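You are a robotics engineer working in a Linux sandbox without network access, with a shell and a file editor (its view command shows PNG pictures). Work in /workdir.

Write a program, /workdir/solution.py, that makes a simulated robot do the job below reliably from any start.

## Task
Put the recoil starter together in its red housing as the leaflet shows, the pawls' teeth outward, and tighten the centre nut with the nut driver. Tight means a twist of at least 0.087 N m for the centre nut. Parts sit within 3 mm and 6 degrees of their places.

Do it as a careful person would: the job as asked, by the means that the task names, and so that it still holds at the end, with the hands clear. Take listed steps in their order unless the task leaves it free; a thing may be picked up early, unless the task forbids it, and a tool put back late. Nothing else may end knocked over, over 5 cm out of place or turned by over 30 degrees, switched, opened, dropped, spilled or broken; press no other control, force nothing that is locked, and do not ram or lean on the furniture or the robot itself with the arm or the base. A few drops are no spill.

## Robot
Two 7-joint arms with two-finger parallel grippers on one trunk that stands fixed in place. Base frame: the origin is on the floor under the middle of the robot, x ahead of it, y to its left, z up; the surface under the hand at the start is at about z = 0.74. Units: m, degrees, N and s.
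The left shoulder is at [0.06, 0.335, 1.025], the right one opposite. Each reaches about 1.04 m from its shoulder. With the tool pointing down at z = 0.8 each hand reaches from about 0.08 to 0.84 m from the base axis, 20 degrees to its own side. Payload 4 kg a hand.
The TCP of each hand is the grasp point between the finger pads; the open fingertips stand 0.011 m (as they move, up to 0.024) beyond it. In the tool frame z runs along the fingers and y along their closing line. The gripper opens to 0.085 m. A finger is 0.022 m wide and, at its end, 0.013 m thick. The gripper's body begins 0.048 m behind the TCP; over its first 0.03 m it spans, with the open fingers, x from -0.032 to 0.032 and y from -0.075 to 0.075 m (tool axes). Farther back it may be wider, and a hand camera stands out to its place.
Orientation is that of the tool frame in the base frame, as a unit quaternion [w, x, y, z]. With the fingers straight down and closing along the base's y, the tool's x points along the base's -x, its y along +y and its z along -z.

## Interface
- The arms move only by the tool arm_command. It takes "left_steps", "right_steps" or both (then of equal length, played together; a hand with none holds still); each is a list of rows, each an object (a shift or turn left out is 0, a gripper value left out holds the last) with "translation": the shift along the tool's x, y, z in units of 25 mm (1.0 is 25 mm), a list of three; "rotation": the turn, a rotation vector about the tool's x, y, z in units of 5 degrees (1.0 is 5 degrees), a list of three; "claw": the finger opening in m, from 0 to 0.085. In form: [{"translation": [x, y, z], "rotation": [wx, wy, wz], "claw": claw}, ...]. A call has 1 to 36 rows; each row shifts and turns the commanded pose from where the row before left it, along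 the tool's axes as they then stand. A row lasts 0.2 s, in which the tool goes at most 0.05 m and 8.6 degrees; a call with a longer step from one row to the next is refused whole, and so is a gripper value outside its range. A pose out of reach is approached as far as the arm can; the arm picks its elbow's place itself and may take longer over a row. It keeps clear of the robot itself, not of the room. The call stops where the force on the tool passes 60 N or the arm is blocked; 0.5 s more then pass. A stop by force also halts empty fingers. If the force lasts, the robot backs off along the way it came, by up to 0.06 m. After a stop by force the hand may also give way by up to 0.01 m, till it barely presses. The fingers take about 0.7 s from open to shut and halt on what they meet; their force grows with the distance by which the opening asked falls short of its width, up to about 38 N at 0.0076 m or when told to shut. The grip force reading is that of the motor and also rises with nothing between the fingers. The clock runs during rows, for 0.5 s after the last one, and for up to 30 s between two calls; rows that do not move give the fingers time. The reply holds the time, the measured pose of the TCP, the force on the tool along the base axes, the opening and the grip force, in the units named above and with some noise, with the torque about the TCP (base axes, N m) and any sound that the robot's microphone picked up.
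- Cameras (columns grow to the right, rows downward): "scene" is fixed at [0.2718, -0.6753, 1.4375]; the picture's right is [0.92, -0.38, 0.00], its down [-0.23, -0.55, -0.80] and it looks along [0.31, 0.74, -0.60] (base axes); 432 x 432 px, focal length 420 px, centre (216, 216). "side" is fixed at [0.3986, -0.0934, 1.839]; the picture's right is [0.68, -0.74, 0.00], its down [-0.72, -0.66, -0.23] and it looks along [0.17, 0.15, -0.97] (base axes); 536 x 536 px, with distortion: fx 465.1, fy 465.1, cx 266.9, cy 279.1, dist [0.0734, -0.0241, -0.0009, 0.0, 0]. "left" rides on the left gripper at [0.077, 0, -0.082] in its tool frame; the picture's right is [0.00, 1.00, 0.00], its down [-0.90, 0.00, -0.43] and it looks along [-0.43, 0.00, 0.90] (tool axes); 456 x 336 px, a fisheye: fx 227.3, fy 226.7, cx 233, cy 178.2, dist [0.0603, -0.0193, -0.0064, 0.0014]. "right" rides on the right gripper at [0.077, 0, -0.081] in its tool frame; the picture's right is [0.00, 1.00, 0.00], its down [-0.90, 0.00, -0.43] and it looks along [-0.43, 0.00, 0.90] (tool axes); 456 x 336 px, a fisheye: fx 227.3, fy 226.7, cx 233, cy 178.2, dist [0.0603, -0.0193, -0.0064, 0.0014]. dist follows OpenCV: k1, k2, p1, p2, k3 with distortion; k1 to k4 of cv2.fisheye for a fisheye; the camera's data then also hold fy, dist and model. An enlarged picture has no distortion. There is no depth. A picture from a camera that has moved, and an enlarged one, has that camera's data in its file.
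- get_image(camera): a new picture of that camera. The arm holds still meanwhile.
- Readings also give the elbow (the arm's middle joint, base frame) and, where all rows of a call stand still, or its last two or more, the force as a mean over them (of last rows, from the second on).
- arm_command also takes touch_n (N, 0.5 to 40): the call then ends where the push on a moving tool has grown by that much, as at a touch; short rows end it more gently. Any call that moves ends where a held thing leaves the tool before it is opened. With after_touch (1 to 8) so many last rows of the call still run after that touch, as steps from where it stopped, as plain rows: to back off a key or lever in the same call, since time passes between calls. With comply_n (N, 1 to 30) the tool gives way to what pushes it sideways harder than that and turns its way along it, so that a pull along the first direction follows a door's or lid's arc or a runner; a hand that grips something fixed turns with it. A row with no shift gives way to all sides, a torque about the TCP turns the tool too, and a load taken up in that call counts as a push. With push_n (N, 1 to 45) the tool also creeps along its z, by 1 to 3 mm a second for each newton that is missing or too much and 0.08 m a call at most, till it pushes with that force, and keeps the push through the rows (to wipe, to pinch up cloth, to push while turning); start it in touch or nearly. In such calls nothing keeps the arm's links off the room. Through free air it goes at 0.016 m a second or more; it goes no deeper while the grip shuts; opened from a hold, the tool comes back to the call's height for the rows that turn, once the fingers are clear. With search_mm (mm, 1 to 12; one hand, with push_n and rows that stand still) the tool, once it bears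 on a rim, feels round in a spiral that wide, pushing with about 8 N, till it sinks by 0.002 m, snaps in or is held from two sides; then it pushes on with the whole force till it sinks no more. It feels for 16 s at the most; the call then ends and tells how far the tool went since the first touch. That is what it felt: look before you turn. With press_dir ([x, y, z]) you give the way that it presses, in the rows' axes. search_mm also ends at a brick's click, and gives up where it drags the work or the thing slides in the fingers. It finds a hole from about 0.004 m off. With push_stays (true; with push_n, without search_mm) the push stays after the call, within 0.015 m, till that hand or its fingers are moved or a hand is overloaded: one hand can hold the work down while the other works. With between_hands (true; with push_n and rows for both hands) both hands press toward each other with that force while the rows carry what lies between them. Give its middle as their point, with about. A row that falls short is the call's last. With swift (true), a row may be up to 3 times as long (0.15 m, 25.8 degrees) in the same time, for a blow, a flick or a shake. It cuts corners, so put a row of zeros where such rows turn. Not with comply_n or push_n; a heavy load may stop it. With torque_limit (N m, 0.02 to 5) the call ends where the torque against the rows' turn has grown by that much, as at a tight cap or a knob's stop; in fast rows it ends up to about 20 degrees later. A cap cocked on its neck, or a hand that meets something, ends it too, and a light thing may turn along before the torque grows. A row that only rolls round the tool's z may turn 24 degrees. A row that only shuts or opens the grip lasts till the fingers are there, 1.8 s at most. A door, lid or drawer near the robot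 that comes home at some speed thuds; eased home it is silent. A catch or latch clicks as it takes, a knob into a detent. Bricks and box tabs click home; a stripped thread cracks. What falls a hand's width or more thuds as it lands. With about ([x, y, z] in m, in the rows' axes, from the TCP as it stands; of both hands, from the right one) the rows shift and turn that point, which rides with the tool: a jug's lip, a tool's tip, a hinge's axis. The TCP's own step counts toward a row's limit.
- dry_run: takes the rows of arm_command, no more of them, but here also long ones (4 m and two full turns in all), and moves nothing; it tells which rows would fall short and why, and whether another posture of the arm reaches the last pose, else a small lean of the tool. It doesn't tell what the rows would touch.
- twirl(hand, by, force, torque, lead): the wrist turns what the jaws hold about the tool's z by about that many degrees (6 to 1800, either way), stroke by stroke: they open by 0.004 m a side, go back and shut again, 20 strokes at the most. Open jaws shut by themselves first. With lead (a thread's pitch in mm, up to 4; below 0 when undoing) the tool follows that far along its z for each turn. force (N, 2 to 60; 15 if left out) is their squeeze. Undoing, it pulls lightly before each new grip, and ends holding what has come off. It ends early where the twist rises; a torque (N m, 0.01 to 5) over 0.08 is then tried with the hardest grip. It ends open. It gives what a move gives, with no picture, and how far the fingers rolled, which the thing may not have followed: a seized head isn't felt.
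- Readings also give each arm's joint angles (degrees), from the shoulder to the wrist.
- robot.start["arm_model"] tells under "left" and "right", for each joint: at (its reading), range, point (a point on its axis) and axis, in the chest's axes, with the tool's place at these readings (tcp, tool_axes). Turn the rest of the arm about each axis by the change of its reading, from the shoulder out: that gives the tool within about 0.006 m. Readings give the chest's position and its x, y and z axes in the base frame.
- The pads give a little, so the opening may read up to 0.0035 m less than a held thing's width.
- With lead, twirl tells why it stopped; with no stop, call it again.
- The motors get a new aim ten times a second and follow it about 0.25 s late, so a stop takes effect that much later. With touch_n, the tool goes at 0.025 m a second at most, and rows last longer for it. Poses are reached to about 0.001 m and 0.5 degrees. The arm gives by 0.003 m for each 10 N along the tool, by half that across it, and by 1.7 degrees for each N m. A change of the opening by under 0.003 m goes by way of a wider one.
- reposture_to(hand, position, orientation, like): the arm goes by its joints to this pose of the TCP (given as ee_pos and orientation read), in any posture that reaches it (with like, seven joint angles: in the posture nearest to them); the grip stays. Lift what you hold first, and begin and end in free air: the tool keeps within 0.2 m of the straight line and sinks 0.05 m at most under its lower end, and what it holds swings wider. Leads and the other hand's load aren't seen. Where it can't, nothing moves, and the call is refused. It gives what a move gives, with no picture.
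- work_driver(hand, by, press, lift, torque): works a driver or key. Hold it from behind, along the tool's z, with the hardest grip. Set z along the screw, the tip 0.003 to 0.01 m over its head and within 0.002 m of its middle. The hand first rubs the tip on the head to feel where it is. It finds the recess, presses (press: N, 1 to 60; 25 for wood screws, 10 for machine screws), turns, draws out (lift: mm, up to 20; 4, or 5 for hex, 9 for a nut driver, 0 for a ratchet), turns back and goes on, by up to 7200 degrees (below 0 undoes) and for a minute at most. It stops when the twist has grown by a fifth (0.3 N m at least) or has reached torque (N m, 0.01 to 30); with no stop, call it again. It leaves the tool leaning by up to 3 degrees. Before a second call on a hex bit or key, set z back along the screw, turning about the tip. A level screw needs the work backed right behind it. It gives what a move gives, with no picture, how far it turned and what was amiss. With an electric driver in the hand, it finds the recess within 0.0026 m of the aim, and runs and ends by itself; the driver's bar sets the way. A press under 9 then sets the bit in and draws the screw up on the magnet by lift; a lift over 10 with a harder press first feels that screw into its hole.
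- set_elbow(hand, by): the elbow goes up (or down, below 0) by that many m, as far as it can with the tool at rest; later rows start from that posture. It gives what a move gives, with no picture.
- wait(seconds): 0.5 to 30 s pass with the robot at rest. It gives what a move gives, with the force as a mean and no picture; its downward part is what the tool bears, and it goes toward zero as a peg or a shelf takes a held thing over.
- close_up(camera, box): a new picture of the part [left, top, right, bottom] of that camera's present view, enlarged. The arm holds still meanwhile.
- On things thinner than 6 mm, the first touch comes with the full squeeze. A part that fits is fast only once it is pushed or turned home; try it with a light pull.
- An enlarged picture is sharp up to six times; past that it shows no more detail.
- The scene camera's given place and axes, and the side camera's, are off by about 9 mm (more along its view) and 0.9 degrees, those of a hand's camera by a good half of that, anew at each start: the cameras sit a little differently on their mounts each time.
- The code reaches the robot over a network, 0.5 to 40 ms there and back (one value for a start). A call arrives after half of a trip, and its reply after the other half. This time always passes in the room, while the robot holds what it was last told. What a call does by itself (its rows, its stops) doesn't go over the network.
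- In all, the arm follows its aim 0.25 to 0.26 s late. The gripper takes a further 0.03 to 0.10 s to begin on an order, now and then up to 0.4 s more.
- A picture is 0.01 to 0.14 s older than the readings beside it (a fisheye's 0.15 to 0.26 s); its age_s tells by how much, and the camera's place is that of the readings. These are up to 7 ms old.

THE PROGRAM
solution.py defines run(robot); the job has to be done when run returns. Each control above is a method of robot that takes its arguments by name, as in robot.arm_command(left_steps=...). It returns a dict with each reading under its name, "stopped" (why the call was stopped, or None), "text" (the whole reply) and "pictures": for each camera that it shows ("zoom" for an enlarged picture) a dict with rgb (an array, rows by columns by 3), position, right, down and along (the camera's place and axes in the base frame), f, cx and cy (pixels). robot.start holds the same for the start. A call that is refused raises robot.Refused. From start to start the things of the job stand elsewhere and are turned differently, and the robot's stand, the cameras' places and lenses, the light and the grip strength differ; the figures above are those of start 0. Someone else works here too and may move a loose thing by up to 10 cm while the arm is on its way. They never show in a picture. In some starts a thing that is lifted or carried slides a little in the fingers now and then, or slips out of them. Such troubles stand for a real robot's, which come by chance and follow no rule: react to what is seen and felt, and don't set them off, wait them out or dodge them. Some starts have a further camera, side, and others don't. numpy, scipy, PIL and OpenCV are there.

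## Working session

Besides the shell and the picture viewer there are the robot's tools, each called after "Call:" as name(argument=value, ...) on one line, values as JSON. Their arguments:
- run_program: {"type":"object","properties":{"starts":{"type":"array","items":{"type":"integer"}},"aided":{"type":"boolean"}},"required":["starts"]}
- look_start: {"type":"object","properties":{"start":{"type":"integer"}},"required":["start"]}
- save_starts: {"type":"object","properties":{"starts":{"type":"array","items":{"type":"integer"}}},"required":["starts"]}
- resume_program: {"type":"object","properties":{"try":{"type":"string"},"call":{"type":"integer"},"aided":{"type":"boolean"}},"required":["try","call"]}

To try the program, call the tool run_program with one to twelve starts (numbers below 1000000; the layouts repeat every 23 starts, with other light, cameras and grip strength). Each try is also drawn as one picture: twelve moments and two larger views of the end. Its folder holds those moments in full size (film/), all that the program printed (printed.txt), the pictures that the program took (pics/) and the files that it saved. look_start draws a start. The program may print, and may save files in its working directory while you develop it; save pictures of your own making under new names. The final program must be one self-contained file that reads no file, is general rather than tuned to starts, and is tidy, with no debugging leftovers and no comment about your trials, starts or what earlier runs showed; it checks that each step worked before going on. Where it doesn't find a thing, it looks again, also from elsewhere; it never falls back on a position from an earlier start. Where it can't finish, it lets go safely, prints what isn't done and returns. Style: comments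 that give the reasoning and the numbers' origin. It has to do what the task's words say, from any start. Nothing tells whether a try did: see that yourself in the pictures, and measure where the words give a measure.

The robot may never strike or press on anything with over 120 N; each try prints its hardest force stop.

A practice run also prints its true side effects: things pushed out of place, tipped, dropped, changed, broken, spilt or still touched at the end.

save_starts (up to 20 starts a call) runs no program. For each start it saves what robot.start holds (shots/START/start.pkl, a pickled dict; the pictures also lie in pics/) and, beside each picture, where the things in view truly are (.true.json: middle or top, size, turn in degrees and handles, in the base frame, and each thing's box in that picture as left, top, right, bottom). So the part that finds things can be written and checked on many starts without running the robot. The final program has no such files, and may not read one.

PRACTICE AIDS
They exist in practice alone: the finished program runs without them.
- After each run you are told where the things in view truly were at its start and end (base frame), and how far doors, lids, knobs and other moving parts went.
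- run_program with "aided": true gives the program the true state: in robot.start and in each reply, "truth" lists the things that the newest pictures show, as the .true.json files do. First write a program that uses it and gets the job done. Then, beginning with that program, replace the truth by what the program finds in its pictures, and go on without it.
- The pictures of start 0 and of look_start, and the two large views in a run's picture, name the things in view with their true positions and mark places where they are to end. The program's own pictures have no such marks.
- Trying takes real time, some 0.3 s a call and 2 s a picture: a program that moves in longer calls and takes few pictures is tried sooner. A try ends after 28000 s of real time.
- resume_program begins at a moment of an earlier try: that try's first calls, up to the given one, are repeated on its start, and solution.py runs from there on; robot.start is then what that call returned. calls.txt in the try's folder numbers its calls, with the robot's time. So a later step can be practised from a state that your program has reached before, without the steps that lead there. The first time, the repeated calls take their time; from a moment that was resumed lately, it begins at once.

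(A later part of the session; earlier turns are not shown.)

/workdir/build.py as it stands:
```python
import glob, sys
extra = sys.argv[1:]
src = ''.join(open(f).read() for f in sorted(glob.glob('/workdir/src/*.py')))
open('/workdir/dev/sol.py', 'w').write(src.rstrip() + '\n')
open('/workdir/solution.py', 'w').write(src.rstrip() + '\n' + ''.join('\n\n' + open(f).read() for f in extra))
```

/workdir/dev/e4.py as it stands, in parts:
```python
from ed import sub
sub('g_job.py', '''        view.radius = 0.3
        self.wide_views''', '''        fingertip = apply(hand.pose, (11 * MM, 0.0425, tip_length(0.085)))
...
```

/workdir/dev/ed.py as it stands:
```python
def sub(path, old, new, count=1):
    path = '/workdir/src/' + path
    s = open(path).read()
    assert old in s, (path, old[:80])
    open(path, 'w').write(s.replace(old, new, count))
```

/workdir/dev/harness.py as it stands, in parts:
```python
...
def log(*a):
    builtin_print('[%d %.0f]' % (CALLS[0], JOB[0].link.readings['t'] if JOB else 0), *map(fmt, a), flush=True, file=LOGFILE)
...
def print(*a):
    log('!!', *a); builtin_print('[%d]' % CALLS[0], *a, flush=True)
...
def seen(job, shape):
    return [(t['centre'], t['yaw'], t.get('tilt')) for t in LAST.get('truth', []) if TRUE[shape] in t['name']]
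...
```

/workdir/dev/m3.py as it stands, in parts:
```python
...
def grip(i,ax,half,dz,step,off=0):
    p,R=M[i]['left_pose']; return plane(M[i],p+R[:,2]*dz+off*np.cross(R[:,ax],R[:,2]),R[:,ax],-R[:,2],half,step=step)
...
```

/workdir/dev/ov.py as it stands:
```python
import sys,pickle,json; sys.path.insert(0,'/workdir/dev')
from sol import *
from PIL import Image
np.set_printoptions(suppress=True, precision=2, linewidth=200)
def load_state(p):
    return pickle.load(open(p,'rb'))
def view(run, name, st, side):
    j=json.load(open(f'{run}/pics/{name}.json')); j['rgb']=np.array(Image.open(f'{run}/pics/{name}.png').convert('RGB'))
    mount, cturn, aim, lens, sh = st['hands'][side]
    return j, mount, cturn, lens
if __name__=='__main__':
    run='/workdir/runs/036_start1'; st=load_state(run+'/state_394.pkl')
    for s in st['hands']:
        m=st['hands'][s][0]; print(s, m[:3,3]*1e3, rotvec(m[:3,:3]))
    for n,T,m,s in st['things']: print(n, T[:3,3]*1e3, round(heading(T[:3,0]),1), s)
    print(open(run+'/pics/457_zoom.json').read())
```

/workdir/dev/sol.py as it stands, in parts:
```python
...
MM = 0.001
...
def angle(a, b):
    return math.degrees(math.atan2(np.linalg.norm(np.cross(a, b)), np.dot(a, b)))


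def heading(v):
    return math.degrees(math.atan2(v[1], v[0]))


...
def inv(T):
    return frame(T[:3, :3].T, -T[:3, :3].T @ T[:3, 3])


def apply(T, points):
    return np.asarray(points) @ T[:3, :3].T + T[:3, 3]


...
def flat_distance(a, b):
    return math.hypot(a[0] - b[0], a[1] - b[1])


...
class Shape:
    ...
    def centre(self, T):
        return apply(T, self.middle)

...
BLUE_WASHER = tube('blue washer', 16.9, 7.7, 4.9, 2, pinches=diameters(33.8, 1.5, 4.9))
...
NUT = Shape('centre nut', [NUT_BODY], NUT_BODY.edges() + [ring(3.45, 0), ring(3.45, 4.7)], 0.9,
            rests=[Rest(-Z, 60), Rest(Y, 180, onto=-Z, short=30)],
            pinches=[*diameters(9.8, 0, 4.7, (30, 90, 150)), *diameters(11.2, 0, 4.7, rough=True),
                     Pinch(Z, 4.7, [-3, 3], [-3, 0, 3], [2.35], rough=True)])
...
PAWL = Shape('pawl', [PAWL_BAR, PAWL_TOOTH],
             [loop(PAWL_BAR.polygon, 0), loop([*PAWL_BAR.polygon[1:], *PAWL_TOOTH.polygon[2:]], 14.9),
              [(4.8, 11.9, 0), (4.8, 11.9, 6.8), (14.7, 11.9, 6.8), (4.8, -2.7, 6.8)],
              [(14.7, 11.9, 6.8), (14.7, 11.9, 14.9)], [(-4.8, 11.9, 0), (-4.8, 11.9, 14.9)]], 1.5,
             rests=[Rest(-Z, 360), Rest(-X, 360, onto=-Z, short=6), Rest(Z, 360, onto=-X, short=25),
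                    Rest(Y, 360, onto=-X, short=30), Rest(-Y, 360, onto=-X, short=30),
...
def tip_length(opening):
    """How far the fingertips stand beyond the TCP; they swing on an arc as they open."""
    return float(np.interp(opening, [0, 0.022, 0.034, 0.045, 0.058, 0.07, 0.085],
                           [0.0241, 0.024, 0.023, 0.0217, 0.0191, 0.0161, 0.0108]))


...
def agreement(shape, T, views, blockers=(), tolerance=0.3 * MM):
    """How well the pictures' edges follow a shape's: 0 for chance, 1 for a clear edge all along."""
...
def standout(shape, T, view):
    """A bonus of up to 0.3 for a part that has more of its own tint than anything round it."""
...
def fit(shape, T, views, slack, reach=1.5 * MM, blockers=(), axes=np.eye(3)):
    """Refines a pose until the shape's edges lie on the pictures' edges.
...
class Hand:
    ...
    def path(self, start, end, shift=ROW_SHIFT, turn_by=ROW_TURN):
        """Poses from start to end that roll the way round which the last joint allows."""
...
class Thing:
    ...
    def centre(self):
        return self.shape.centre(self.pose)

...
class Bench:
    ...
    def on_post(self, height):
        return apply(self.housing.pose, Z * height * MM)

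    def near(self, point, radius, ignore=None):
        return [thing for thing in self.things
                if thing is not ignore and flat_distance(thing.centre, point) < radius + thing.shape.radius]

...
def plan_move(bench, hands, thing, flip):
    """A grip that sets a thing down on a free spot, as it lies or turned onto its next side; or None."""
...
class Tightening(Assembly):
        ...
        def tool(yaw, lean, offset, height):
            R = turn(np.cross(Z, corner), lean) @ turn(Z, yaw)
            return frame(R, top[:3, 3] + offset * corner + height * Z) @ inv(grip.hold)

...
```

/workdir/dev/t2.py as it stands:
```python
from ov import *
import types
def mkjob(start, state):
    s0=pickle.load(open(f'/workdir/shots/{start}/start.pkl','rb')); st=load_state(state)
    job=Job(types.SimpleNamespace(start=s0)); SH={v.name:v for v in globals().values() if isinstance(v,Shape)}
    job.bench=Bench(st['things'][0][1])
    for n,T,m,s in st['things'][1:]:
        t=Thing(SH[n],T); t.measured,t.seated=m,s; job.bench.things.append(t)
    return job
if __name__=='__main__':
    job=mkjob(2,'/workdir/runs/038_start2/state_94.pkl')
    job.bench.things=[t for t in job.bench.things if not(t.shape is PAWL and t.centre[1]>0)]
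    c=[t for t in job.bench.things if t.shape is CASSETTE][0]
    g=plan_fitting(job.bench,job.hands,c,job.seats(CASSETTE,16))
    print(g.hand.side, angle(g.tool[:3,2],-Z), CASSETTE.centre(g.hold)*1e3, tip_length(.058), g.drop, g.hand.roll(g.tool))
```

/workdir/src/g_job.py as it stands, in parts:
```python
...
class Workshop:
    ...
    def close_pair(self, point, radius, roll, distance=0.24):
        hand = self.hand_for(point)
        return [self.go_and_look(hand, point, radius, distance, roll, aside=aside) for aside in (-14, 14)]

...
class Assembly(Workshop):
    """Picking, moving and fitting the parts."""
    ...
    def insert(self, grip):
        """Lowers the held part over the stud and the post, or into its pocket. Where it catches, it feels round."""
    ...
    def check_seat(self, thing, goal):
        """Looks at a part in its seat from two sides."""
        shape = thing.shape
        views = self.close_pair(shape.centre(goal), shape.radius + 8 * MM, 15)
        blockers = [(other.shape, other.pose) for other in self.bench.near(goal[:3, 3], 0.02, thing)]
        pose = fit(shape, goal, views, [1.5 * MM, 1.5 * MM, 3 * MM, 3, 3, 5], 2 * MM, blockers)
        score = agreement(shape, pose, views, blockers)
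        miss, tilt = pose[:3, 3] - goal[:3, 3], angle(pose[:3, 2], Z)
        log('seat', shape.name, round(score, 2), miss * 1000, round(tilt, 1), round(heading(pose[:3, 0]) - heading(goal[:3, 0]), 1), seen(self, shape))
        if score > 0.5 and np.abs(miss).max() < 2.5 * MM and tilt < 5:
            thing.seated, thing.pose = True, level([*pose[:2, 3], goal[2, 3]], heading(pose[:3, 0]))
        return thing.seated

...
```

```bash
cd /workdir; cat > dev/r17.py <<'EOF'
def _score_seat(self, shape, goal, thing, tag):
    views = self.close_pair(shape.centre(goal), shape.radius + 8 * MM, 15)
    blockers = [(other.shape, other.pose) for other in self.bench.near(goal[:3, 3], 0.02, thing)]
    pose = fit(shape, goal, views, [1.5 * MM, 1.5 * MM, 3 * MM, 3, 3, 5], 2 * MM, blockers)
    log(tag, shape.name, round(agreement(shape, pose, views, blockers), 2), (pose[:3, 3] - goal[:3, 3]) * 1e3, round(angle(pose[:3, 2], Z), 1), [round(standout(shape, pose, v), 2) for v in views])
_pick = Assembly.pick
def _pick2(self, grip):
    if grip.fitting and grip.thing.shape is not NUT: _score_seat(self, grip.thing.shape, grip.goal, grip.thing, 'ABSENT')
    return _pick(self, grip)
Assembly.pick = _pick2
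_run0 = run
def run(robot):
    try: _run0(robot)
    except Cap: builtin_print('capped')
EOF
python3 - <<'EOF'
import sys; sys.path.insert(0,'/workdir/dev')
from ed import sub
sub('g_job.py', "round(heading(pose[:3, 0]) - heading(goal[:3, 0]), 1), seen(self, shape))", "round(heading(pose[:3, 0]) - heading(goal[:3, 0]), 1), [round(standout(shape, pose, v), 2) for v in views], seen(self, shape))")
EOF
python3 build.py dev/harness.py dev/r17.py
```

```text
(no output)
```

Call:
run_program(starts=[5,6], aided=true)

```text
start 5: the program ran to its end; ended at 1000 s after 486 calls; force stops 0; side effects: none; picture: runs/049_start5/film.png
truly, at the start (base frame, m): spring cassette middle [0.744, 0.36, 0.746], turned 60.0 degrees; blue thrust washer middle [0.55, -0.136, 0.766], turned -90.0 degrees; rope reel middle [0.517, 0.383, 0.755], turned 49.0 degrees; orange pawl middle [0.44, 0.088, 0.747], turned 27.0 degrees; orange pawl middle [0.609, 0.134, 0.763], turned -79.0 degrees; friction spring middle [0.469, 0.022, 0.758], turned -108.0 degrees; guide plate middle [0.664, -0.172, 0.746], turned 80.0 degrees; steel washer middle [0.55, -0.196, 0.765], turned -90.0 degrees; centre nut middle [0.403, -0.27, 0.742], turned -105.0 degrees; starter parts holder middle [0.5, -0.196, 0.752], turned -90.0 degrees; nut driver middle [0.698, 0.08, 0.755], turned -91.0 degrees
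truly, at the end (base frame, m): spring cassette middle [0.555, 0.101, 0.762], turned 32.0 degrees; blue thrust washer middle [0.554, 0.1, 0.77], turned -71.0 degrees; rope reel middle [0.554, 0.1, 0.788], turned 89.0 degrees; orange pawl middle [0.555, 0.133, 0.805], turned 88.0 degrees; orange pawl middle [0.554, 0.068, 0.805], turned -92.0 degrees; friction spring middle [0.555, 0.1, 0.808], turned -77.0 degrees; guide plate middle [0.555, 0.1, 0.82], turned 88.0 degrees; steel washer middle [0.555, 0.1, 0.827], turned -74.0 degrees; centre nut middle [0.555, 0.1, 0.83], turned 119.0 degrees; starter parts holder middle [0.5, -0.196, 0.752], turned -90.0 degrees
[482] The starter is assembled and its nut is tight.

start 6: the program ran to its end; ended at 1123 s after 545 calls; force stops 0; side effects: none; picture: runs/049_start6/film.png
truly, at the start (base frame, m): spring cassette middle [0.689, 0.257, 0.746], turned 57.0 degrees; blue thrust washer middle [0.519, -0.213, 0.766], turned -83.0 degrees; rope reel middle [0.512, 0.299, 0.755], turned -29.0 degrees; orange pawl middle [0.559, 0.113, 0.759], turned 29.0 degrees; orange pawl middle [0.505, -0.109, 0.759], turned 129.0 degrees; friction spring middle [0.552, -0.133, 0.75], turned -4.0 degrees; guide plate middle [0.636, -0.362, 0.746], turned -13.0 degrees; steel washer middle [0.526, -0.273, 0.765], turned -83.0 degrees; centre nut middle [0.573, -0.415, 0.742], turned 1.0 degrees; starter parts holder middle [0.477, -0.279, 0.752], turned -83.0 degrees
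truly, at the end (base frame, m): spring cassette middle [0.505, 0.0, 0.762], turned 27.0 degrees; blue thrust washer middle [0.505, -0.001, 0.77], turned -68.0 degrees; rope reel middle [0.504, 0.0, 0.788], turned -94.0 degrees; orange pawl middle [0.507, 0.032, 0.805], turned 86.0 degrees; orange pawl middle [0.502, -0.032, 0.805], turned -94.0 degrees; friction spring middle [0.505, 0.0, 0.808], turned -175.0 degrees; guide plate middle [0.505, 0.001, 0.82], turned 9.0 degrees; steel washer middle [0.505, 0.0, 0.827], turned -74.0 degrees; centre nut middle [0.505, 0.0, 0.83], turned -79.0 degrees; starter parts holder middle [0.477, -0.279, 0.752], turned -83.0 degrees
[269] Trying again, as the guide plate is no longer where it was.
[311] Trying again, as the guide plate was not where it was thought to be.
[541] The starter is assembled and its nut is tight.
```

```bash
cd /workdir; for s in 5 6; do grep -E "ABSENT|seat |twirl|nut |!!|try |flipped|reel |driver off" runs/049_start$s/log.txt | grep -v inspect | cut -c1-190; echo; done; cat runs/049_start5/printed.txt | tail -5; ls runs/049_start5
```

```text
[67 138] confirm nut driver [2.75]
      rope reel [0.517, 0.383, 0.755] rest 0
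      nut driver [0.7, 0.082, 0.754] rest 0
      centre nut [0.403, -0.269, 0.742] rest 0
[113 309] ABSENT spring cassette 0.02 [ 0.2   0.19 -0.82] 1.1 [0.0, 0.0]
[136 338] seat spring cassette 0.92 [-0.29  0.55  0.43] 0.5 -0.4 [0.0, 0.0] [([0.555, 0.101, 0.762], 33.0, 0)]
[140 343] ABSENT blue washer 0.85 [ 0.23 -0.22  0.14] 1.3 [0.0, -0.01]
[160 368] seat blue washer 0.92 [-0.36  0.15  0.13] 3.1 -0.9 [0.23, 0.27] [([0.555, 0.1, 0.77], -68.0, 0)]
[164 372] ABSENT rope reel 0.09 [-0.34  0.12 -2.65] 0.9 [0.0, 0.0]
[166 376] hover rope reel 0.86 [ 0.12 -0.51 -0.  ]
[171 382] grip rope reel [ 0.36  0.2  -0.12] 0.6
[173 386] inhand rope reel 0.83 [ 0.09 -0.39  0.37] [ 0.24  0.03 -0.2 ] [0.5567, 0.1013, 0.858] [([0.556, 0.101, 0.858], 92.0, 0)]
[179 393] insert rope reel [0. 0.] 0.8 0.0 [ 0.2 -1.4 -0.3] [-0.48  0.39]
[185 401] seat rope reel 0.89 [-0.56  0.82  0.28] 0.4 -0.3 [0.0, 0.0] [([0.555, 0.101, 0.788], 92.0, 0)]
[189 406] ABSENT pawl 0.33 [ 1.02 -0.5  -8.48] 2.7 [-0.0, 0.0]
[207 428] seat pawl 0.76 [-0.74  0.08  0.04] 1.2 0.5 [0.3, 0.3] [([0.553, 0.133, 0.805], 92.0, 0), ([0.607, 0.258, 0.747], -19.0, 0)]
[215 442] ABSENT pawl 0.49 [-0.17  0.58 -7.06] 1.3 [0.01, -0.0]
[233 468] seat pawl 0.86 [-0.35 -0.94  0.74] 1.3 0.1 [0.3, 0.3] [([0.553, 0.133, 0.805], 92.0, 0), ([0.556, 0.068, 0.805], -88.0, 0)]
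[237 474] ABSENT friction spring 0.44 [1.38 0.83 1.78] 7.5 [0.22, 0.22]
[257 498] seat friction spring 0.9 [ 0.04 -0.6  -0.21] 0.1 -0.5 [0.3, 0.3] [([0.555, 0.099, 0.809], -67.0, 0)]
[261 503] ABSENT guide plate 0.18 [ 2.04 -0.35 -4.18] 1.2 [0.0, 0.0]
[283 532] seat guide plate 0.94 [ 0.6  -0.09 -0.2 ] 0.4 1.4 [0.0, 0.0] [([0.556, 0.1, 0.821], 102.0, 0)]
[287 537] ABSENT steel washer 0.18 [-0.35 -0.51  4.86] 0.7 [0.24, -0.02]
[305 557] seat steel washer 0.96 [ 0.09  0.22 -0.27] 2.0 0.0 [0.3, 0.19] [([0.555, 0.1, 0.828], -64.0, 0)]
[305 557] relocate centre nut False right [0.4453, -0.2599, 0.7558]
[307 563] hover centre nut 0.76 [-0.17 -0.15 -0.  ]
[311 568] grip centre nut [0.6  0.36 0.35] -1.3
[313 571] inhand centre nut 0.54 [0.49 0.28 1.49] [ 0.28  1.   -1.14] [0.4462, -0.26, 0.7728] [([0.445, -0.259, 0.775], -140.0, 5)]
[325 587] hover centre nut 0.74 [-0.04 -0.   -0.  ]
[329 591] grip centre nut [-0.91  0.32 -0.51] -0.1
[331 595] inhand centre nut 0.62 [ 0.02  0.14 -0.56] [ 0.06 -0.81  0.06] [0.5582, 0.0992, 0.8478] [([0.559, 0.099, 0.847], -110.0, 0)]
[335 599] insert centre nut [0. 0.] -1.1 0.0 [ 0.2 -0.3 -0.1] [-0.91 -0.03]
[337 646] twirl 2 {'fingers rolled': 720.0, 'strokes': 5} [ 0.75  0.25 20.95]
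[344 658] nut 0.75 [-0.15 -0.02 -4.21] 39.1932 [([0.555, 0.1, 0.835], -110.0, 0)]
[349 722] twirl 2 {'fingers rolled': 720.0, 'strokes': 6} [-0.45 -0.05 18.05]
[350 781]   stop twirl the twist at the wrist rose to the torque asked for
[350 781] twirl 2 {'stopped': 'the twist at the wrist rose to the torque asked for', 'fingers rolled': 659.0, 'strokes': 6} [-0.45 -0.05 16.95]
[351 792]   stop twirl the twist at the wrist rose to the torque asked for
[351 792] twirl 0.56 {'stopped': 'the twist at the wrist rose to the torque asked for', 'fingers rolled': 1.0, 'strokes': 2} [-0.55 -0.05 16.95]
[357 804] nut 0.75 [ 0.09  0.26 -8.55] 18.267 [([0.555, 0.1, 0.831], -70.0, 0)]
[361 809] reel 0.84 -0.1 [([0.554, 0.1, 0.788], 90.0, 0)]
[373 829] reel 0.83 3.5 [([0.555, 0.1, 0.788], 94.0, 0)]
[380 850] hover nut driver 0.63 [ 0.87  1.65 -0.  ]
[386 858] grip nut driver [-0.8   0.15 -0.52] -0.4
[394 871] sight 0.68 [0.6, 0.67] [0.57, 0.53] tip [ 1.44 -1.94 -0.4 ] nut [ 0.19 -0.51 -7.16] 22 neck [-0.84 -0.16 13.3 ] 0.0276 
[410 892] try True False [(-86.0, 0.828), (-65.0, 0.826), (96.0, 0.814), (92.0, 0.773)]
[415 896] sight 0.68 [0.57, 0.65] [0.42, 0.55] tip [-0.88 -2.16 -0.14] nut [ 0.22 -0.52 -7.27] 2 neck [-0.91 -0.08 13.84] 0.0272 
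[428 913] try True False [(-147.0, 0.828), (-68.0, 0.826), (94.0, 0.814), (91.0, 0.773)]
[433 917] sight 0.69 [0.59, 0.68] [0.47, 0.57] tip [-2.06 -0.22  0.06] nut [ 0.1  -0.82 -7.1 ] 3 neck [-1.   -0.01 13.95] 0.0272 
[448 936] try True False [(152.0, 0.828), (-72.0, 0.826), (90.0, 0.814), (90.0, 0.773)]
[453 940] sight 0.71 [0.65, 0.66] [0.55, 0.54] tip [-1.31  0.26 -0.46] nut [ 0.17 -0.36 -7.59] 1 neck [-0.7  -0.04 14.42] 0.0272 
[468 959] try True True [(119.0, 0.828), (-74.0, 0.826), (88.0, 0.814), (89.0, 0.772)]
[478 982] driver off 0.0022 0.9182
[482 991] reel 0.81 -0.7 [([0.554, 0.1, 0.788], 89.0, 0)]
[482 991] !! The starter is assembled and its nut is tight.

[67 134] confirm nut driver [1.78]
      rope reel [0.512, 0.299, 0.755] rest 0
      nut driver [0.703, 0.022, 0.754] rest 0
      centre nut [0.573, -0.415, 0.743] rest 0
[98 287] ABSENT spring cassette 0.05 [-0.45 -0.28 -3.11] 1.2 [0.0, 0.0]
[120 318] seat spring cassette 0.91 [-0.26 -0.27 -0.12] 1.2 -0.2 [0.0, 0.0] [([0.505, 0.0, 0.762], 28.0, 0)]
[124 323] ABSENT blue washer 0.86 [-0.03 -0.16 -0.08] 1.0 [-0.01, 0.02]
[146 353] seat blue washer 0.9 [-0.35 -0.46  1.64] 2.2 -0.3 [0.21, 0.18] [([0.505, -0.001, 0.77], -64.0, 0)]
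[150 358] ABSENT rope reel 0.09 [-0.97 -0.14 -0.36] 1.3 [0.0, 0.0]
[153 365] hover rope reel 0.8 [ 0.85  0.12 -0.01]
[159 372] grip rope reel [ 0.3  -0.04  0.19] 0.4
[161 376] inhand rope reel 0.8 [ 0.25 -0.03  0.42] [ 0.16 -0.09  0.08] [0.5042, -0.0025, 0.8566] [([0.504, -0.002, 0.857], -88.0, 0)]
[167 384] insert rope reel [0. 0.] 0.9 0.0 [ 1.5 -1.1 -1.3] [-0.82  0.33]
[173 392] seat rope reel 0.85 [-0.91  0.7  -0.04] 0.6 -0.3 [0.0, 0.0] [([0.504, 0.001, 0.788], -88.0, 0)]
[177 397] ABSENT pawl 0.38 [  0.94  -0.47 -10.58] 2.3 [0.0, -0.0]
[196 420] seat pawl 0.8 [0.45 0.84 0.31] 2.1 -0.4 [0.3, 0.3] [([0.504, 0.033, 0.805], 91.0, 0), ([0.505, -0.109, 0.759], 129.0, 0)]
[200 424] ABSENT pawl 0.43 [ 0.14  0.63 -7.11] 1.8 [0.01, 0.0]
[220 459] seat pawl 0.82 [ 0.55 -1.31  0.54] 1.8 -0.4 [0.3, 0.3] [([0.504, 0.032, 0.805], 91.0, 0), ([0.506, -0.032, 0.805], -89.0, 0)]
[243 498] ABSENT friction spring 0.42 [1.68 0.69 0.18] 6.4 [0.14, 0.3]
[263 523] seat friction spring 0.88 [ 0.37 -0.02 -0.25] 2.1 0.5 [0.3, 0.3] [([0.505, 0.0, 0.809], -162.0, 180)]
[267 528] ABSENT guide plate 0.19 [ 1.32  0.58 -4.53] 1.9 [0.0, 0.0]
[269 532] !! Trying again, as the guide plate is no longer where it was.
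[311 597] confirm nut driver [1.62]
      rope reel [0.504, 0.0, 0.788] rest 0
      nut driver [0.703, 0.024, 0.754] rest 0
      centre nut [0.573, -0.415, 0.743] rest 0
[311 597] !! Trying again, as the guide plate was not where it was thought to be.
[317 625] ABSENT guide plate 0.2 [ 1.62  0.49 -5.36] 3.3 [0.0, 0.0]
[336 648] seat guide plate 0.95 [-0.21  1.05 -0.31] 0.9 -2.8 [0.0, 0.0] [([0.505, 0.0, 0.821], 28.0, 0)]
[344 658] ABSENT steel washer 0.2 [-0.65  0.53  4.92] 0.3 [0.0, -0.02]
[362 684] seat steel washer 0.96 [-0.4   0.21  0.35] 2.1 0.2 [0.3, 0.23] [([0.505, 0.0, 0.828], -55.0, 0)]
[368 693] hover centre nut 0.78 [ 0.02 -0.39  0.  ]
[372 697] grip centre nut [ 0.42 -0.06  0.35] -0.1
[374 701] inhand centre nut 0.65 [-0.06  0.25 -0.74] [0.   0.95 0.41] [0.5042, 0.0009, 0.8442] [([0.504, 0.001, 0.843], 50.0, 1)]
[378 704] insert centre nut [0. 0.] 0.2 0.0 [0.3 0.2 0.1] [ 0.26 -0.3 ]
[380 752] twirl 2 {'fingers rolled': 720.0, 'strokes': 5} [-0.84  0.6  23.06]
[387 765] nut 0.73 [ 0.1   0.25 -4.21] 18.3558 [([0.505, 0.0, 0.835], 50.0, 0)]
[394 830] twirl 2 {'fingers rolled': 720.0, 'strokes': 6} [-0.44  0.1  19.46]
[396 889]   stop twirl the twist at the wrist rose to the torque asked for
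[396 889] twirl 2 {'stopped': 'the twist at the wrist rose to the torque asked for', 'fingers rolled': 654.0, 'strokes': 6} [-0.04  0.3  17.26]
[398 900]   stop twirl the twist at the wrist rose to the torque asked for
[398 900] twirl 0.57 {'stopped': 'the twist at the wrist rose to the torque asked for', 'fingers rolled': 0.0, 'strokes': 2} [ 0.06  0.3  16.76]
[404 911] nut 0.76 [ 0.04  0.23 -7.5 ] 3.1821 [([0.505, 0.0, 0.831], 93.0, 0)]
[408 916] reel 0.82 -0.3 [([0.504, 0.0, 0.788], -91.0, 0)]
[419 935] reel 0.84 3.1 [([0.504, 0.0, 0.788], -87.0, 0)]
[426 956] hover nut driver 0.69 [ 1.69  1.06 -0.  ]
[430 961] grip nut driver [0.56 0.28 0.05] -0.4
[438 976] sight 0.74 [0.56, 0.71] [0.48, 0.59] tip [ 2.54 -2.07 -0.71] nut [-0.5   0.45 -8.79] 5 neck [-0.18  0.42 16.14] 0.0276 
[448 988] try False False [(97.0, 0.828), (-57.0, 0.826), (26.0, 0.815), (-87.0, 0.773)]
[453 990] sight 0.73 [0.58, 0.73] [0.6, 0.53] tip [0.59 1.96 0.03] nut [-0.53  0.78 -8.51] 5 neck [-0.26  0.13 16.26] 0.0276 
[469 1011] try True False [(81.0, 0.828), (-59.0, 0.826), (23.0, 0.814), (-88.0, 0.773)]
[474 1015] sight 0.73 [0.54, 0.73] [0.6, 0.56] tip [ 1.48 -0.47  0.28] nut [-0.56  0.67 -8.68] 51 neck [-0.36  0.04 15.83] 0.0272 
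[488 1034] try True False [(20.0, 0.828), (-65.0, 0.826), (18.0, 0.814), (-90.0, 0.773)]
[493 1038] sight 0.72 [0.54, 0.71] [0.55, 0.52] tip [0.56 0.71 0.15] nut [-0.59  0.9  -8.73] 51 neck [-0.52  0.03 15.84] 0.0272 
[507 1058] try True False [(-40.0, 0.828), (-71.0, 0.826), (12.0, 0.814), (-93.0, 0.773)]
[512 1062] sight 0.73 [0.57, 0.74] [0.57, 0.52] tip [1.92 0.51 0.11] nut [-0.5   1.06 -9.18] 51 neck [-0.55 -0.5  15.71] 0.0272 
[527 1081] try True True [(-79.0, 0.828), (-74.0, 0.826), (9.0, 0.814), (-94.0, 0.772)]
[537 1105] driver off 0.0056 1.184
[541 1114] reel 0.82 -3.7 [([0.504, 0.0, 0.788], -94.0, 0)]
[541 1114] !! The starter is assembled and its nut is tight.

[482] The starter is assembled and its nut is tight.
calls.txt
film
film.png
kept_394.pkl
kept_415.pkl
kept_433.pkl
kept_453.pkl
log.txt
look_211.pkl
look_323.pkl
look_57.pkl
look_62.pkl
look_67.pkl
look_72.pkl
look_76.pkl
look_81.pkl
look_85.pkl
look_89.pkl
look_94.pkl
pics
printed.txt
solution.py
state_136.pkl
state_160.pkl
state_185.pkl
state_207.pkl
state_21.pkl
state_233.pkl
state_257.pkl
state_283.pkl
state_305.pkl
state_357.pkl
state_373.pkl
state_474.pkl
state_478.pkl
state_482.pkl
state_94.pkl
survey_52.pkl
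```

View /workdir/runs/049_start6/film.png

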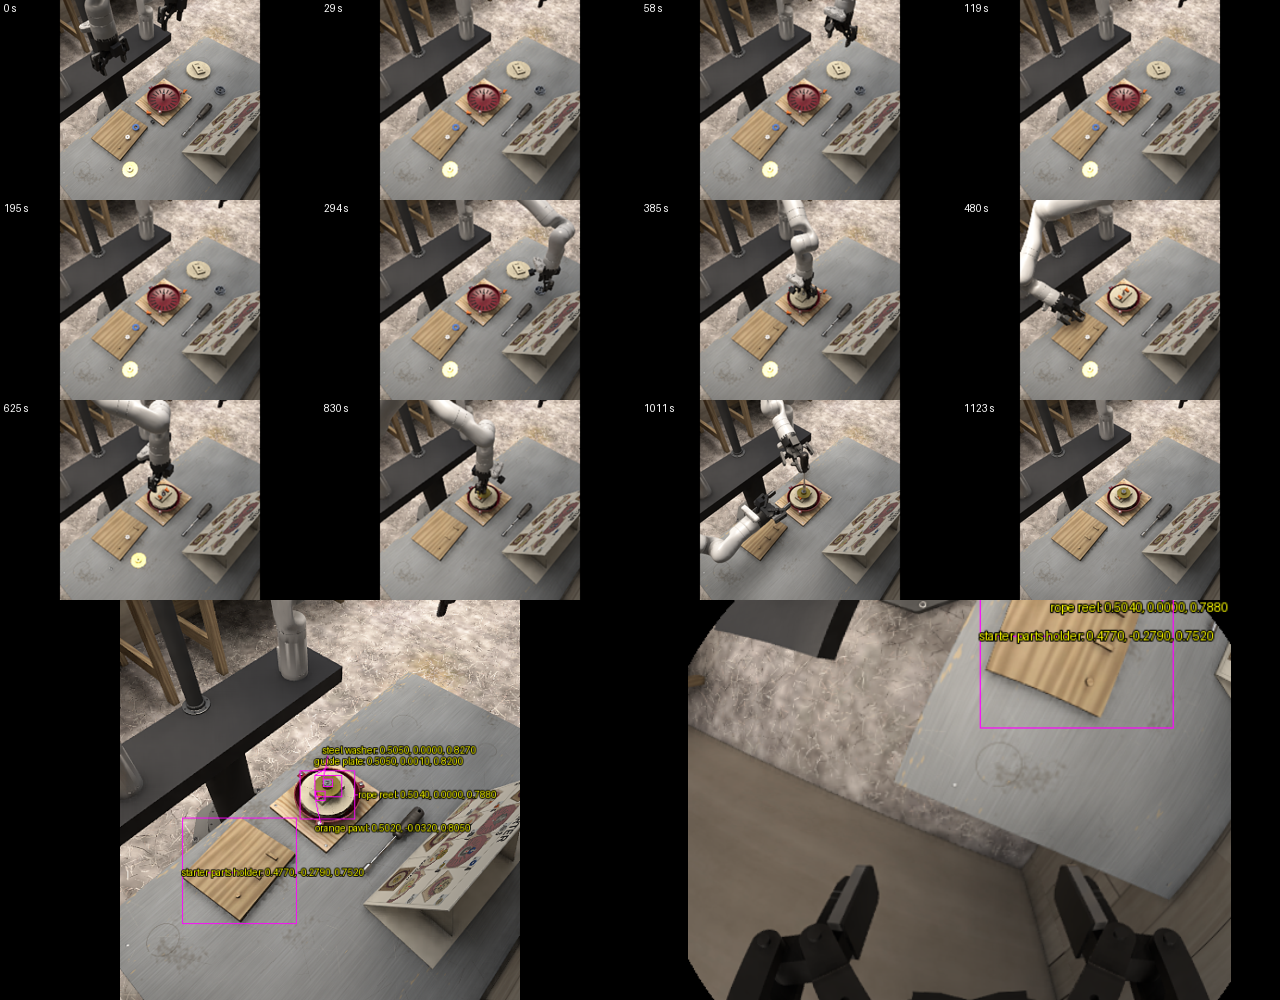

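```bash
cd /workdir; grep -h "\] seat " runs/0[34]*/log.txt | awk '{n=$4; for(i=5;i<=6;i++) if ($i ~ /^[0-9]/) {print n, $i; break}}' | sort | awk '{if(!($1 in m)||$2<m[$1]){}; a[$1]=a[$1]" "$2} END{for(k in a) print k, substr(a[k],1,70)}'
python3 - <<'EOF'
import sys; sys.path.insert(0,'/workdir/dev')
from ed import sub
sub('g_job.py', """        if score > 0.5 and np.abs(miss).max() < 2.5 * MM and tilt < 5:
""", """        if shape is BLUE_WASHER and max(standout(shape, pose, view) for view in views) < 0.08:
            return False        # the cassette's rings look just like its edges, so its colour has to show too
        if score > 0.55 and np.abs(miss).max() < 2.5 * MM and tilt < 5:     # an empty seat gives 0.45 at most
""")
EOF
cat > dev/r0.py <<'EOF'
_run0 = run
def run(robot):
    try: _run0(robot)
    except Cap: builtin_print('capped')
EOF
python3 build.py dev/harness.py dev/r0.py
```

```text
pawl  0.33 0.72 0.73 0.73 0.74 0.74 0.76 0.76 0.76 0.78 0.79 0.79 0.8 0.8 0
guide  0.16 0.2 0.86 0.91 0.92 0.93 0.93 0.94 0.94 0.94 0.94 0.95 0.95 0.95 
friction  0.42 0.87 0.87 0.88 0.88 0.88 0.88 0.88 0.89 0.89 0.89 0.9 0.9 0.9 0.
steel  0.93 0.94 0.95 0.95 0.96 0.96 0.96 0.97 0.97 0.98
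spring  0.02 0.02 0.03 0.04 0.87 0.87 0.88 0.9 0.91 0.91 0.91 0.92 0.92 0.92 
rope  0.06 0.74 0.8 0.82 0.83 0.84 0.84 0.85 0.85 0.86 0.87 0.87 0.87 0.89 
blue  0.22 0.89 0.89 0.9 0.9 0.9 0.9 0.91 0.91 0.91 0.91 0.91 0.91 0.91 0.9
```

Call:
run_program(starts=[1,2,9,11], aided=true)

```text
start 1: the program ran to its end; ended at 1148 s after 402 calls; force stops 0; side effects: none; picture: runs/050_start1/film.png
truly, at the start (base frame, m): spring cassette middle [0.736, 0.31, 0.746], turned 110.0 degrees; blue thrust washer middle [0.552, -0.082, 0.766], turned -89.0 degrees; rope reel middle [0.571, 0.352, 0.755], turned 123.0 degrees; orange pawl middle [0.712, -0.044, 0.747], turned -137.0 degrees; orange pawl middle [0.538, 0.155, 0.763], turned -128.0 degrees; friction spring middle [0.466, 0.049, 0.758], turned -16.0 degrees; guide plate middle [0.736, -0.209, 0.746], turned -115.0 degrees; steel washer middle [0.553, -0.142, 0.765], turned -89.0 degrees; centre nut middle [0.413, 0.052, 0.742], turned 137.0 degrees; starter parts holder middle [0.503, -0.142, 0.752], turned -89.0 degrees; nut driver middle [0.728, 0.135, 0.755], turned -80.0 degrees
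truly, at the end (base frame, m): spring cassette middle [0.736, 0.31, 0.746], turned 110.0 degrees; blue thrust washer middle [0.552, -0.082, 0.766], turned -89.0 degrees; rope reel middle [0.571, 0.352, 0.755], turned 123.0 degrees; orange pawl middle [0.712, -0.044, 0.747], turned -137.0 degrees; orange pawl middle [0.511, 0.151, 0.763], turned -55.0 degrees; friction spring middle [0.466, 0.049, 0.758], turned -16.0 degrees; guide plate middle [0.736, -0.209, 0.746], turned -115.0 degrees; steel washer middle [0.553, -0.142, 0.765], turned -89.0 degrees; centre nut middle [0.413, 0.052, 0.742], turned 137.0 degrees; nut driver middle [0.728, 0.135, 0.755], turned -80.0 degrees; starter parts holder middle [0.503, -0.142, 0.752], turned -89.0 degrees
[100] Trying again, as the fingers did not close on the pawl as planned.
[106] Trying again, as the fingers find no room round the pawl.
[108] Trying again, as the fingers find no room round the pawl.
[150] Trying again, as the fingers find no room round the pawl.
[152] Trying again, as the fingers find no room round the pawl.
[154] Trying again, as the fingers find no room round the pawl.
[226] Trying again, as the fingers find no room round the pawl.
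[228] Trying again, as the fingers find no room round the pawl.
[230] Trying again, as the fingers find no room round the pawl.
[276] Trying again, as the fingers find no room round the pawl.
[278] Trying again, as the fingers find no room round the pawl.
[280] Trying again, as the fingers find no room round the pawl.
[352] Trying again, as the fingers find no room round the pawl.
[354] Trying again, as the fingers find no room round the pawl.
[356] Trying again, as the fingers find no room round the pawl.
[398] Trying again, as the fingers find no room round the pawl.
[400] Trying again, as the fingers find no room round the pawl.
[402] Trying again, as the fingers find no room round the pawl.
capped

start 2: the program ran to its end; ended at 926 s after 426 calls; force stops 0; side effects: none; picture: runs/050_start2/film.png
truly, at the start (base frame, m): spring cassette middle [0.749, 0.238, 0.746], turned 89.0 degrees; blue thrust washer middle [0.629, -0.198, 0.766], turned -96.0 degrees; rope reel middle [0.602, 0.272, 0.755], turned 72.0 degrees; orange pawl middle [0.59, 0.092, 0.763], turned -125.0 degrees; orange pawl middle [0.434, -0.092, 0.747], turned -168.0 degrees; friction spring middle [0.439, -0.353, 0.746], turned -167.0 degrees; guide plate middle [0.743, -0.228, 0.746], turned 169.0 degrees; steel washer middle [0.623, -0.258, 0.765], turned -96.0 degrees; centre nut middle [0.597, -0.081, 0.742], turned 160.0 degrees; starter parts holder middle [0.573, -0.253, 0.752], turned -96.0 degrees
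truly, at the end (base frame, m): spring cassette middle [0.555, 0.05, 0.762], turned 71.0 degrees; blue thrust washer middle [0.554, 0.049, 0.77], turned -71.0 degrees; rope reel middle [0.554, 0.05, 0.788], turned 87.0 degrees; orange pawl middle [0.556, 0.081, 0.805], turned 87.0 degrees; orange pawl middle [0.553, 0.018, 0.805], turned -92.0 degrees; friction spring middle [0.555, 0.05, 0.808], turned -172.0 degrees; guide plate middle [0.555, 0.05, 0.82], turned -178.0 degrees; steel washer middle [0.555, 0.051, 0.827], turned -71.0 degrees; centre nut middle [0.555, 0.05, 0.83], turned 50.0 degrees; starter parts holder middle [0.573, -0.253, 0.752], turned -96.0 degrees
[422] The starter is assembled and its nut is tight.

start 9: the program ran to its end; ended at 960 s after 458 calls; force stops 0; side effects: none; picture: runs/050_start9/film.png
truly, at the start (base frame, m): spring cassette middle [0.674, 0.241, 0.746], turned 74.0 degrees; blue thrust washer middle [0.535, -0.106, 0.766], turned -87.0 degrees; rope reel middle [0.486, 0.478, 0.755], turned 170.0 degrees; orange pawl middle [0.454, 0.206, 0.759], turned 149.0 degrees; orange pawl middle [0.378, -0.257, 0.752], turned 125.0 degrees; friction spring middle [0.576, 0.022, 0.758], turned -146.0 degrees; guide plate middle [0.644, -0.121, 0.746], turned 91.0 degrees; steel washer middle [0.539, -0.166, 0.765], turned -87.0 degrees; starter parts holder middle [0.489, -0.169, 0.752], turned -87.0 degrees
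truly, at the end (base frame, m): spring cassette middle [0.506, 0.1, 0.762], turned 52.0 degrees; blue thrust washer middle [0.506, 0.099, 0.77], turned -75.0 degrees; rope reel middle [0.506, 0.1, 0.787], turned 87.0 degrees; orange pawl middle [0.507, 0.131, 0.805], turned 87.0 degrees; orange pawl middle [0.504, 0.069, 0.805], turned -93.0 degrees; friction spring middle [0.506, 0.099, 0.808], turned 170.0 degrees; guide plate middle [0.505, 0.099, 0.82], turned 93.0 degrees; steel washer middle [0.504, 0.1, 0.827], turned -95.0 degrees; centre nut middle [0.505, 0.1, 0.83], turned -46.0 degrees
[454] The starter is assembled and its nut is tight.

start 11: the program ran to its end; ended at 1278 s after 595 calls; force stops 0; side effects: none; picture: runs/050_start11/film.png
truly, at the start (base frame, m): spring cassette middle [0.672, 0.289, 0.746], turned 29.0 degrees; blue thrust washer middle [0.561, -0.108, 0.766], turned -72.0 degrees; rope reel middle [0.655, 0.447, 0.755], turned 114.0 degrees; orange pawl middle [0.404, -0.176, 0.747], turned -7.0 degrees; orange pawl middle [0.734, -0.143, 0.747], turned 153.0 degrees; friction spring middle [0.642, -0.267, 0.746], turned 53.0 degrees; guide plate middle [0.718, -0.085, 0.746], turned -38.0 degrees; steel washer middle [0.58, -0.164, 0.765], turned -72.0 degrees; starter parts holder middle [0.533, -0.18, 0.752], turned -72.0 degrees
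truly, at the end (base frame, m): spring cassette middle [0.555, 0.099, 0.762], turned 9.0 degrees; blue thrust washer middle [0.555, 0.101, 0.77], turned -53.0 degrees; rope reel middle [0.556, 0.099, 0.788], turned 89.0 degrees; orange pawl middle [0.556, 0.131, 0.805], turned 89.0 degrees; orange pawl middle [0.555, 0.067, 0.805], turned -92.0 degrees; friction spring middle [0.555, 0.101, 0.808], turned 45.0 degrees; guide plate middle [0.556, 0.1, 0.82], turned -37.0 degrees; steel washer middle [0.556, 0.1, 0.827], turned -51.0 degrees; centre nut middle [0.555, 0.1, 0.83], turned 33.0 degrees
[140] Trying again, as the left hand stopped in row 9 (left hand): the held thing left the tool; the commanded pose is now the measured one.
[182] Trying again, as the rope reel was not where it was thought to be.
[333] Trying again, as the right hand stopped in row 16 (right hand): the held thing left the tool; the commanded pose is now the measured one.
[391] Trying again, as the friction spring was not where it was thought to be.
[591] The starter is assembled and its nut is tight.
```

```bash
cd /workdir; sed -n 1,200p runs/050_start1/log.txt | sed -n 1,60p | cut -c1-260; sed -n 95,110p runs/050_start1/calls.txt | cut -c1-200; ls runs/050_start1/pics | sed -n 75,100p
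```

```text
[21 45] CHECKPOINT 14 cpu 5
[52 69] confirm holder [2.66 1.61 2.65 1.67]
[57 105] inspect rope reel 0.79 [0.5702, 0.3523, 0.7549] 0 0 [([0.571, 0.352, 0.755], 123.0, 0)] 
[62 124] inspect guide plate 0.93 [0.7363, -0.2091, 0.746] 0 0 [([0.736, -0.209, 0.746], -115.0, 0)] 
[67 135]   coils 0.9665
[67 135] inspect spring cassette 0.86 [0.7354, 0.3105, 0.746] 0 0 [([0.736, 0.31, 0.746], 110.0, 0)] 
[67 135] confirm nut driver [2.06]
[71 151] inspect blue washer 0.87 [0.5522, -0.0815, 0.7664] 0 0 [([0.552, -0.082, 0.766], -89.0, 0)] 
[76 166] inspect steel washer 0.94 [0.5534, -0.1417, 0.7649] 0 0 [([0.553, -0.142, 0.765], -89.0, 0)] 
[80 201] inspect pawl 0.84 [0.7125, -0.0431, 0.7474] 0 0 [([0.712, -0.044, 0.747], -137.0, 0), ([0.538, 0.155, 0.763], -128.0, 0)] 
[85 240] inspect pawl 0.79 [0.538, 0.1556, 0.7634] 0 0 [([0.712, -0.044, 0.747], -137.0, 0), ([0.538, 0.155, 0.763], -128.0, 0)] 
[89 262] inspect friction spring 0.88 [0.466, 0.0491, 0.758] 0 0 [([0.466, 0.049, 0.758], -16.0, 0)] 
[93 274]   leaning? 0.69 0.72 8 [0.413, 0.0524, 0.7419]
[93 274] inspect centre nut 0.69 [0.4131, 0.0521, 0.7423] 0 0 [([0.413, 0.052, 0.742], 137.0, 0)] 
[93 274] stock 
      housing [0.555, 0.1, 0.788] rest 0
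      leaflet [0.995, 0.211, 0.831] rest 0
      holder [0.502, -0.143, 0.752] rest 0
      rope reel [0.57, 0.352, 0.755] rest 0
      guide plate [0.736, -0.209, 0.746] rest 0
      spring cassette [0.735, 0.31, 0.746] rest 0
      nut driver [0.725, 0.136, 0.754] rest 0
      blue washer [0.552, -0.081, 0.766] rest 0
      steel washer [0.553, -0.142, 0.765] rest 0
      pawl [0.713, -0.043, 0.747] rest 0
      pawl [0.538, 0.156, 0.763] rest 0
      friction spring [0.466, 0.049, 0.758] rest 0
      centre nut [0.413, 0.052, 0.742] rest 0
[93 274] CHECKPOINT 13 cpu 169
[93 274] relocate pawl False left [0.5096, 0.2617, 0.74]
[95 290] hover pawl 0.81 [-0.16 -0.65 -0.  ]
[99 295] grip pawl [ 0.73 -0.73 -0.61] -11.1
[100 296] !! Trying again, as the fingers did not close on the pawl as planned.
[106 305] inspect pawl 0.91 [0.5106, 0.1506, 0.7634] 0 0 [([0.712, -0.044, 0.747], -137.0, 0), ([0.511, 0.151, 0.763], -55.0, 0)] 
[106 305] !! Trying again, as the fingers find no room round the pawl.
[108 327] !! Trying again, as the fingers find no room round the pawl.
[141 365] confirm holder [2.79 1.64 2.68 1.71]
[141 365] confirm nut driver [2.]
[141 365] stock 
      housing [0.555, 0.1, 0.788] rest 0
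      leaflet [0.995, 0.213, 0.831] rest 0
      holder [0.502, -0.143, 0.752] rest 0
      rope reel [0.57, 0.352, 0.755] rest 0
      guide plate [0.736, -0.209, 0.746] rest 0
      spring cassette [0.735, 0.31, 0.746] rest 0
      nut driver [0.725, 0.136, 0.754] rest 0
      blue washer [0.552, -0.081, 0.766] rest 0
      steel washer [0.553, -0.142, 0.765] rest 0
      pawl [0.713, -0.043, 0.747] rest 0
      pawl [0.511, 0.151, 0.763] rest 0
      friction spring [0.466, 0.049, 0.758] rest 0
      centre nut [0.413, 0.052, 0.742] rest 0
[146 403]   coils 0.9685
[146 403] inspect spring cassette 0.87 [0.7355, 0.3106, 0.746] 0 0 [([0.736, 0.31, 0.746], 110.0, 0)] 
[150 408] inspect pawl 0.9 [0.5106, 0.1509, 0.7634] 0 0 [([0.712, -0.044, 0.747], -137.0, 0), ([0.511, 0.151, 0.763], -55.0, 0)] 
[150 408] !! Trying again, as the fingers find no room round the pawl.
[152 429] !! Trying again, as the fingers find no room round the pawl.
[154 447] !! Trying again, as the fingers find no room round the pawl.
[187 483] confirm holder [2.81 1.65 2.69 1.71]
[192 517] inspect rope reel 0.85 [0.5704, 0.3521, 0.7549] 0 0 [([0.571, 0.352, 0.755], 123.0, 0)] 
95 289.8 s close_up
96 290.8 s arm_command
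97 292.1 s arm_command
98 293.8 s arm_command
99 294.8 s arm_command
100 295.7 s arm_command
101 296.8 s arm_command
102 298.3 s arm_command
103 303.5 s arm_command
104 303.5 s close_up
105 305.4 s arm_command
106 305.4 s close_up
107 326.7 s arm_command
108 327.4 s arm_command
109 343.0 s arm_command
110 343.8 s arm_command
064_zoom.json
064_zoom.png
066_zoom.json
066_zoom.png
071_zoom.json
071_zoom.png
073_zoom.json
073_zoom.png
077_zoom.json
077_zoom.png
079_zoom.json
079_zoom.png
082_zoom.json
082_zoom.png
084_zoom.json
084_zoom.png
088_zoom.json
088_zoom.png
090_zoom.json
090_zoom.png
093_zoom.json
093_zoom.png
095_zoom.json
095_zoom.png
099_zoom.json
099_zoom.png
```

```bash
cd /workdir; grep -n -A22 "held thing left" runs/050_start11/log.txt | grep -v "^[0-9]*-      " | cut -c1-230 | head -70
```

```text
43:[140 338]   stop arm_command stopped in row 9 (left hand): the held thing left the tool; the commanded pose is now the measured one
44:[140 338] !! Trying again, as the left hand stopped in row 9 (left hand): the held thing left the tool; the commanded pose is now the measured one.
45-[146 346] inspect rope reel 0.0 [0.6136, 0.3032, 0.7552] 0 0 [([0.661, 0.444, 0.755], 112.0, 0)] 
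46-[177 375] confirm holder [3.91 1.87 3.3  1.79]
47-[182 412] inspect rope reel 0.85 [0.6611, 0.4442, 0.7552] 0 0 [([0.661, 0.444, 0.755], 112.0, 0)] 
48-[182 412] confirm nut driver [1.96]
49-[182 412] stock 
63-[182 412] !! Trying again, as the rope reel was not where it was thought to be.
64-[186 448] hover rope reel 0.82 [ 0.6  -0.68 -0.  ]
65-[190 453] grip rope reel [-0.1  -0.36  0.19] 0.3
66-[192 457] inhand rope reel 0.81 [ 0.21 -0.57  0.47] [ 0.    0.   -0.36] [0.5547, 0.1007, 0.8591] [([0.554, 0.101, 0.859], 92.0, 0)]
--
109:[333 671]   stop arm_command stopped in row 16 (right hand): the held thing left the tool; the commanded pose is now the measured one
110-[333 671]   SOUND thud
111:[333 671] !! Trying again, as the right hand stopped in row 16 (right hand): the held thing left the tool; the commanded pose is now the measured one.
112-[338 677] seat friction spring 0.39 [ 2.33  1.21 -1.58] 6.6 -0.7 [0.24, 0.28] [([0.582, -0.003, 0.758], 48.0, 0)]
113-[343 682]   leaning? 0.38 0.45 12 [0.5569, 0.1004, 0.807]
114-[343 682] inspect friction spring 0.0 [0.5583, 0.1013, 0.8062] 0 2 [([0.582, -0.003, 0.758], 48.0, 0)] 
115-[374 723] confirm holder [3.98 1.84 3.32 1.8 ]
116-[379 756] inspect guide plate 0.94 [0.7176, -0.085, 0.7463] 0 0 [([0.718, -0.085, 0.746], -38.0, 0)] 
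117-[379 756] confirm nut driver [1.98]
118-[383 768] inspect steel washer 0.95 [0.5799, -0.1641, 0.7653] 0 0 [([0.58, -0.164, 0.765], -72.0, 0)] 
119-[387 778] inspect friction spring 0.91 [0.5821, -0.0032, 0.7583] 0 0 [([0.582, -0.003, 0.758], 48.0, 0)] 
120-[391 788] inspect centre nut 0.74 [0.4298, -0.0071, 0.7427] 0 0 [([0.43, -0.007, 0.742], 162.0, 0)] 
121-[391 788] stock 
```

```bash
cd /workdir; ls runs/050_start1/pics | grep png | sed -n 45,58p | tr '\n' ' '; cat mont.py | head -20; cat > dev/t4.py <<'EOF'
from t2 import *
job=mkjob(1,'/workdir/runs/050_start1/state_93.pkl')
B=job.bench
p=[t for t in B.things if t.shape is PAWL and t.centre[1]>0][0]
print(p.centre, heading(p.pose[:3,0]), flat_distance(p.centre,B.on_post(0)))
g=plan_move(B,job.hands,p,False)
print(g.hand.side,'width',g.width,'play',g.play,'axis in pawl',g.hold[:3,:3].T@Y,'tilt',angle(g.tool[:3,2],-Z), 'lean', g.tool[2,1], 'hold',g.hold[:3,3]*1e3, tip_length(g.width))
print('tool z in pawl', g.hold[:3,:3].T@Z, 'pad centre in pawl', apply(inv(g.hold),[0,0,tip_length(g.width)])*1e3)
EOF
cd dev; OMP_NUM_THREADS=1 python3 t4.py
```

```text
084_zoom.png 088_zoom.png 090_zoom.png 093_zoom.png 095_zoom.png 099_zoom.png 101_zoom.png 104_zoom.png 106_zoom.png 108_zoom.png 111_zoom.png 114_zoom.png 123_zoom.png 126_zoom.png import sys, cv2, numpy as np
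def montage(ims, cols, out, size=None):
    if size: ims=[cv2.resize(i,(size,int(size*i.shape[0]/i.shape[1])),interpolation=cv2.INTER_CUBIC) for i in ims]
    h=max(i.shape[0] for i in ims); w=max(i.shape[1] for i in ims)
    rows=(len(ims)+cols-1)//cols
    M=np.zeros((rows*h,cols*w,3),np.uint8)
    for k,i in enumerate(ims):
        if i.ndim==2: i=np.dstack([i]*3)
        M[(k//cols)*h:(k//cols)*h+i.shape[0],(k%cols)*w:(k%cols)*w+i.shape[1]]=i
    cv2.imwrite(out,M)
if __name__=='__main__':
    out=sys.argv[1]; cols=int(sys.argv[2]); size=int(sys.argv[3])
    ims=[]
    for f in sys.argv[4:]:
        i=cv2.imread(f)
        cv2.putText(i,'/'.join(f.split('/')[-3:]).replace('pics/','').replace('.png',''),(3,14),cv2.FONT_HERSHEY_SIMPLEX,0.45,(0,255,255),1)
        ims.append(i)
    montage(ims,cols,out,size or None)
[0.54 0.16 0.76] -125.64963751510214 0.05811114299136658
right width 0.018920766662381933 play 0.004 axis in pawl [-0.97  0.24 -0.  ] tilt 0.0 lean 0.0 hold [12.74  1.92 28.21] 0.024013996515170992
tool z in pawl [-0. -0. -1.] pad centre in pawl [ 4.95 11.9   4.2 ]
```

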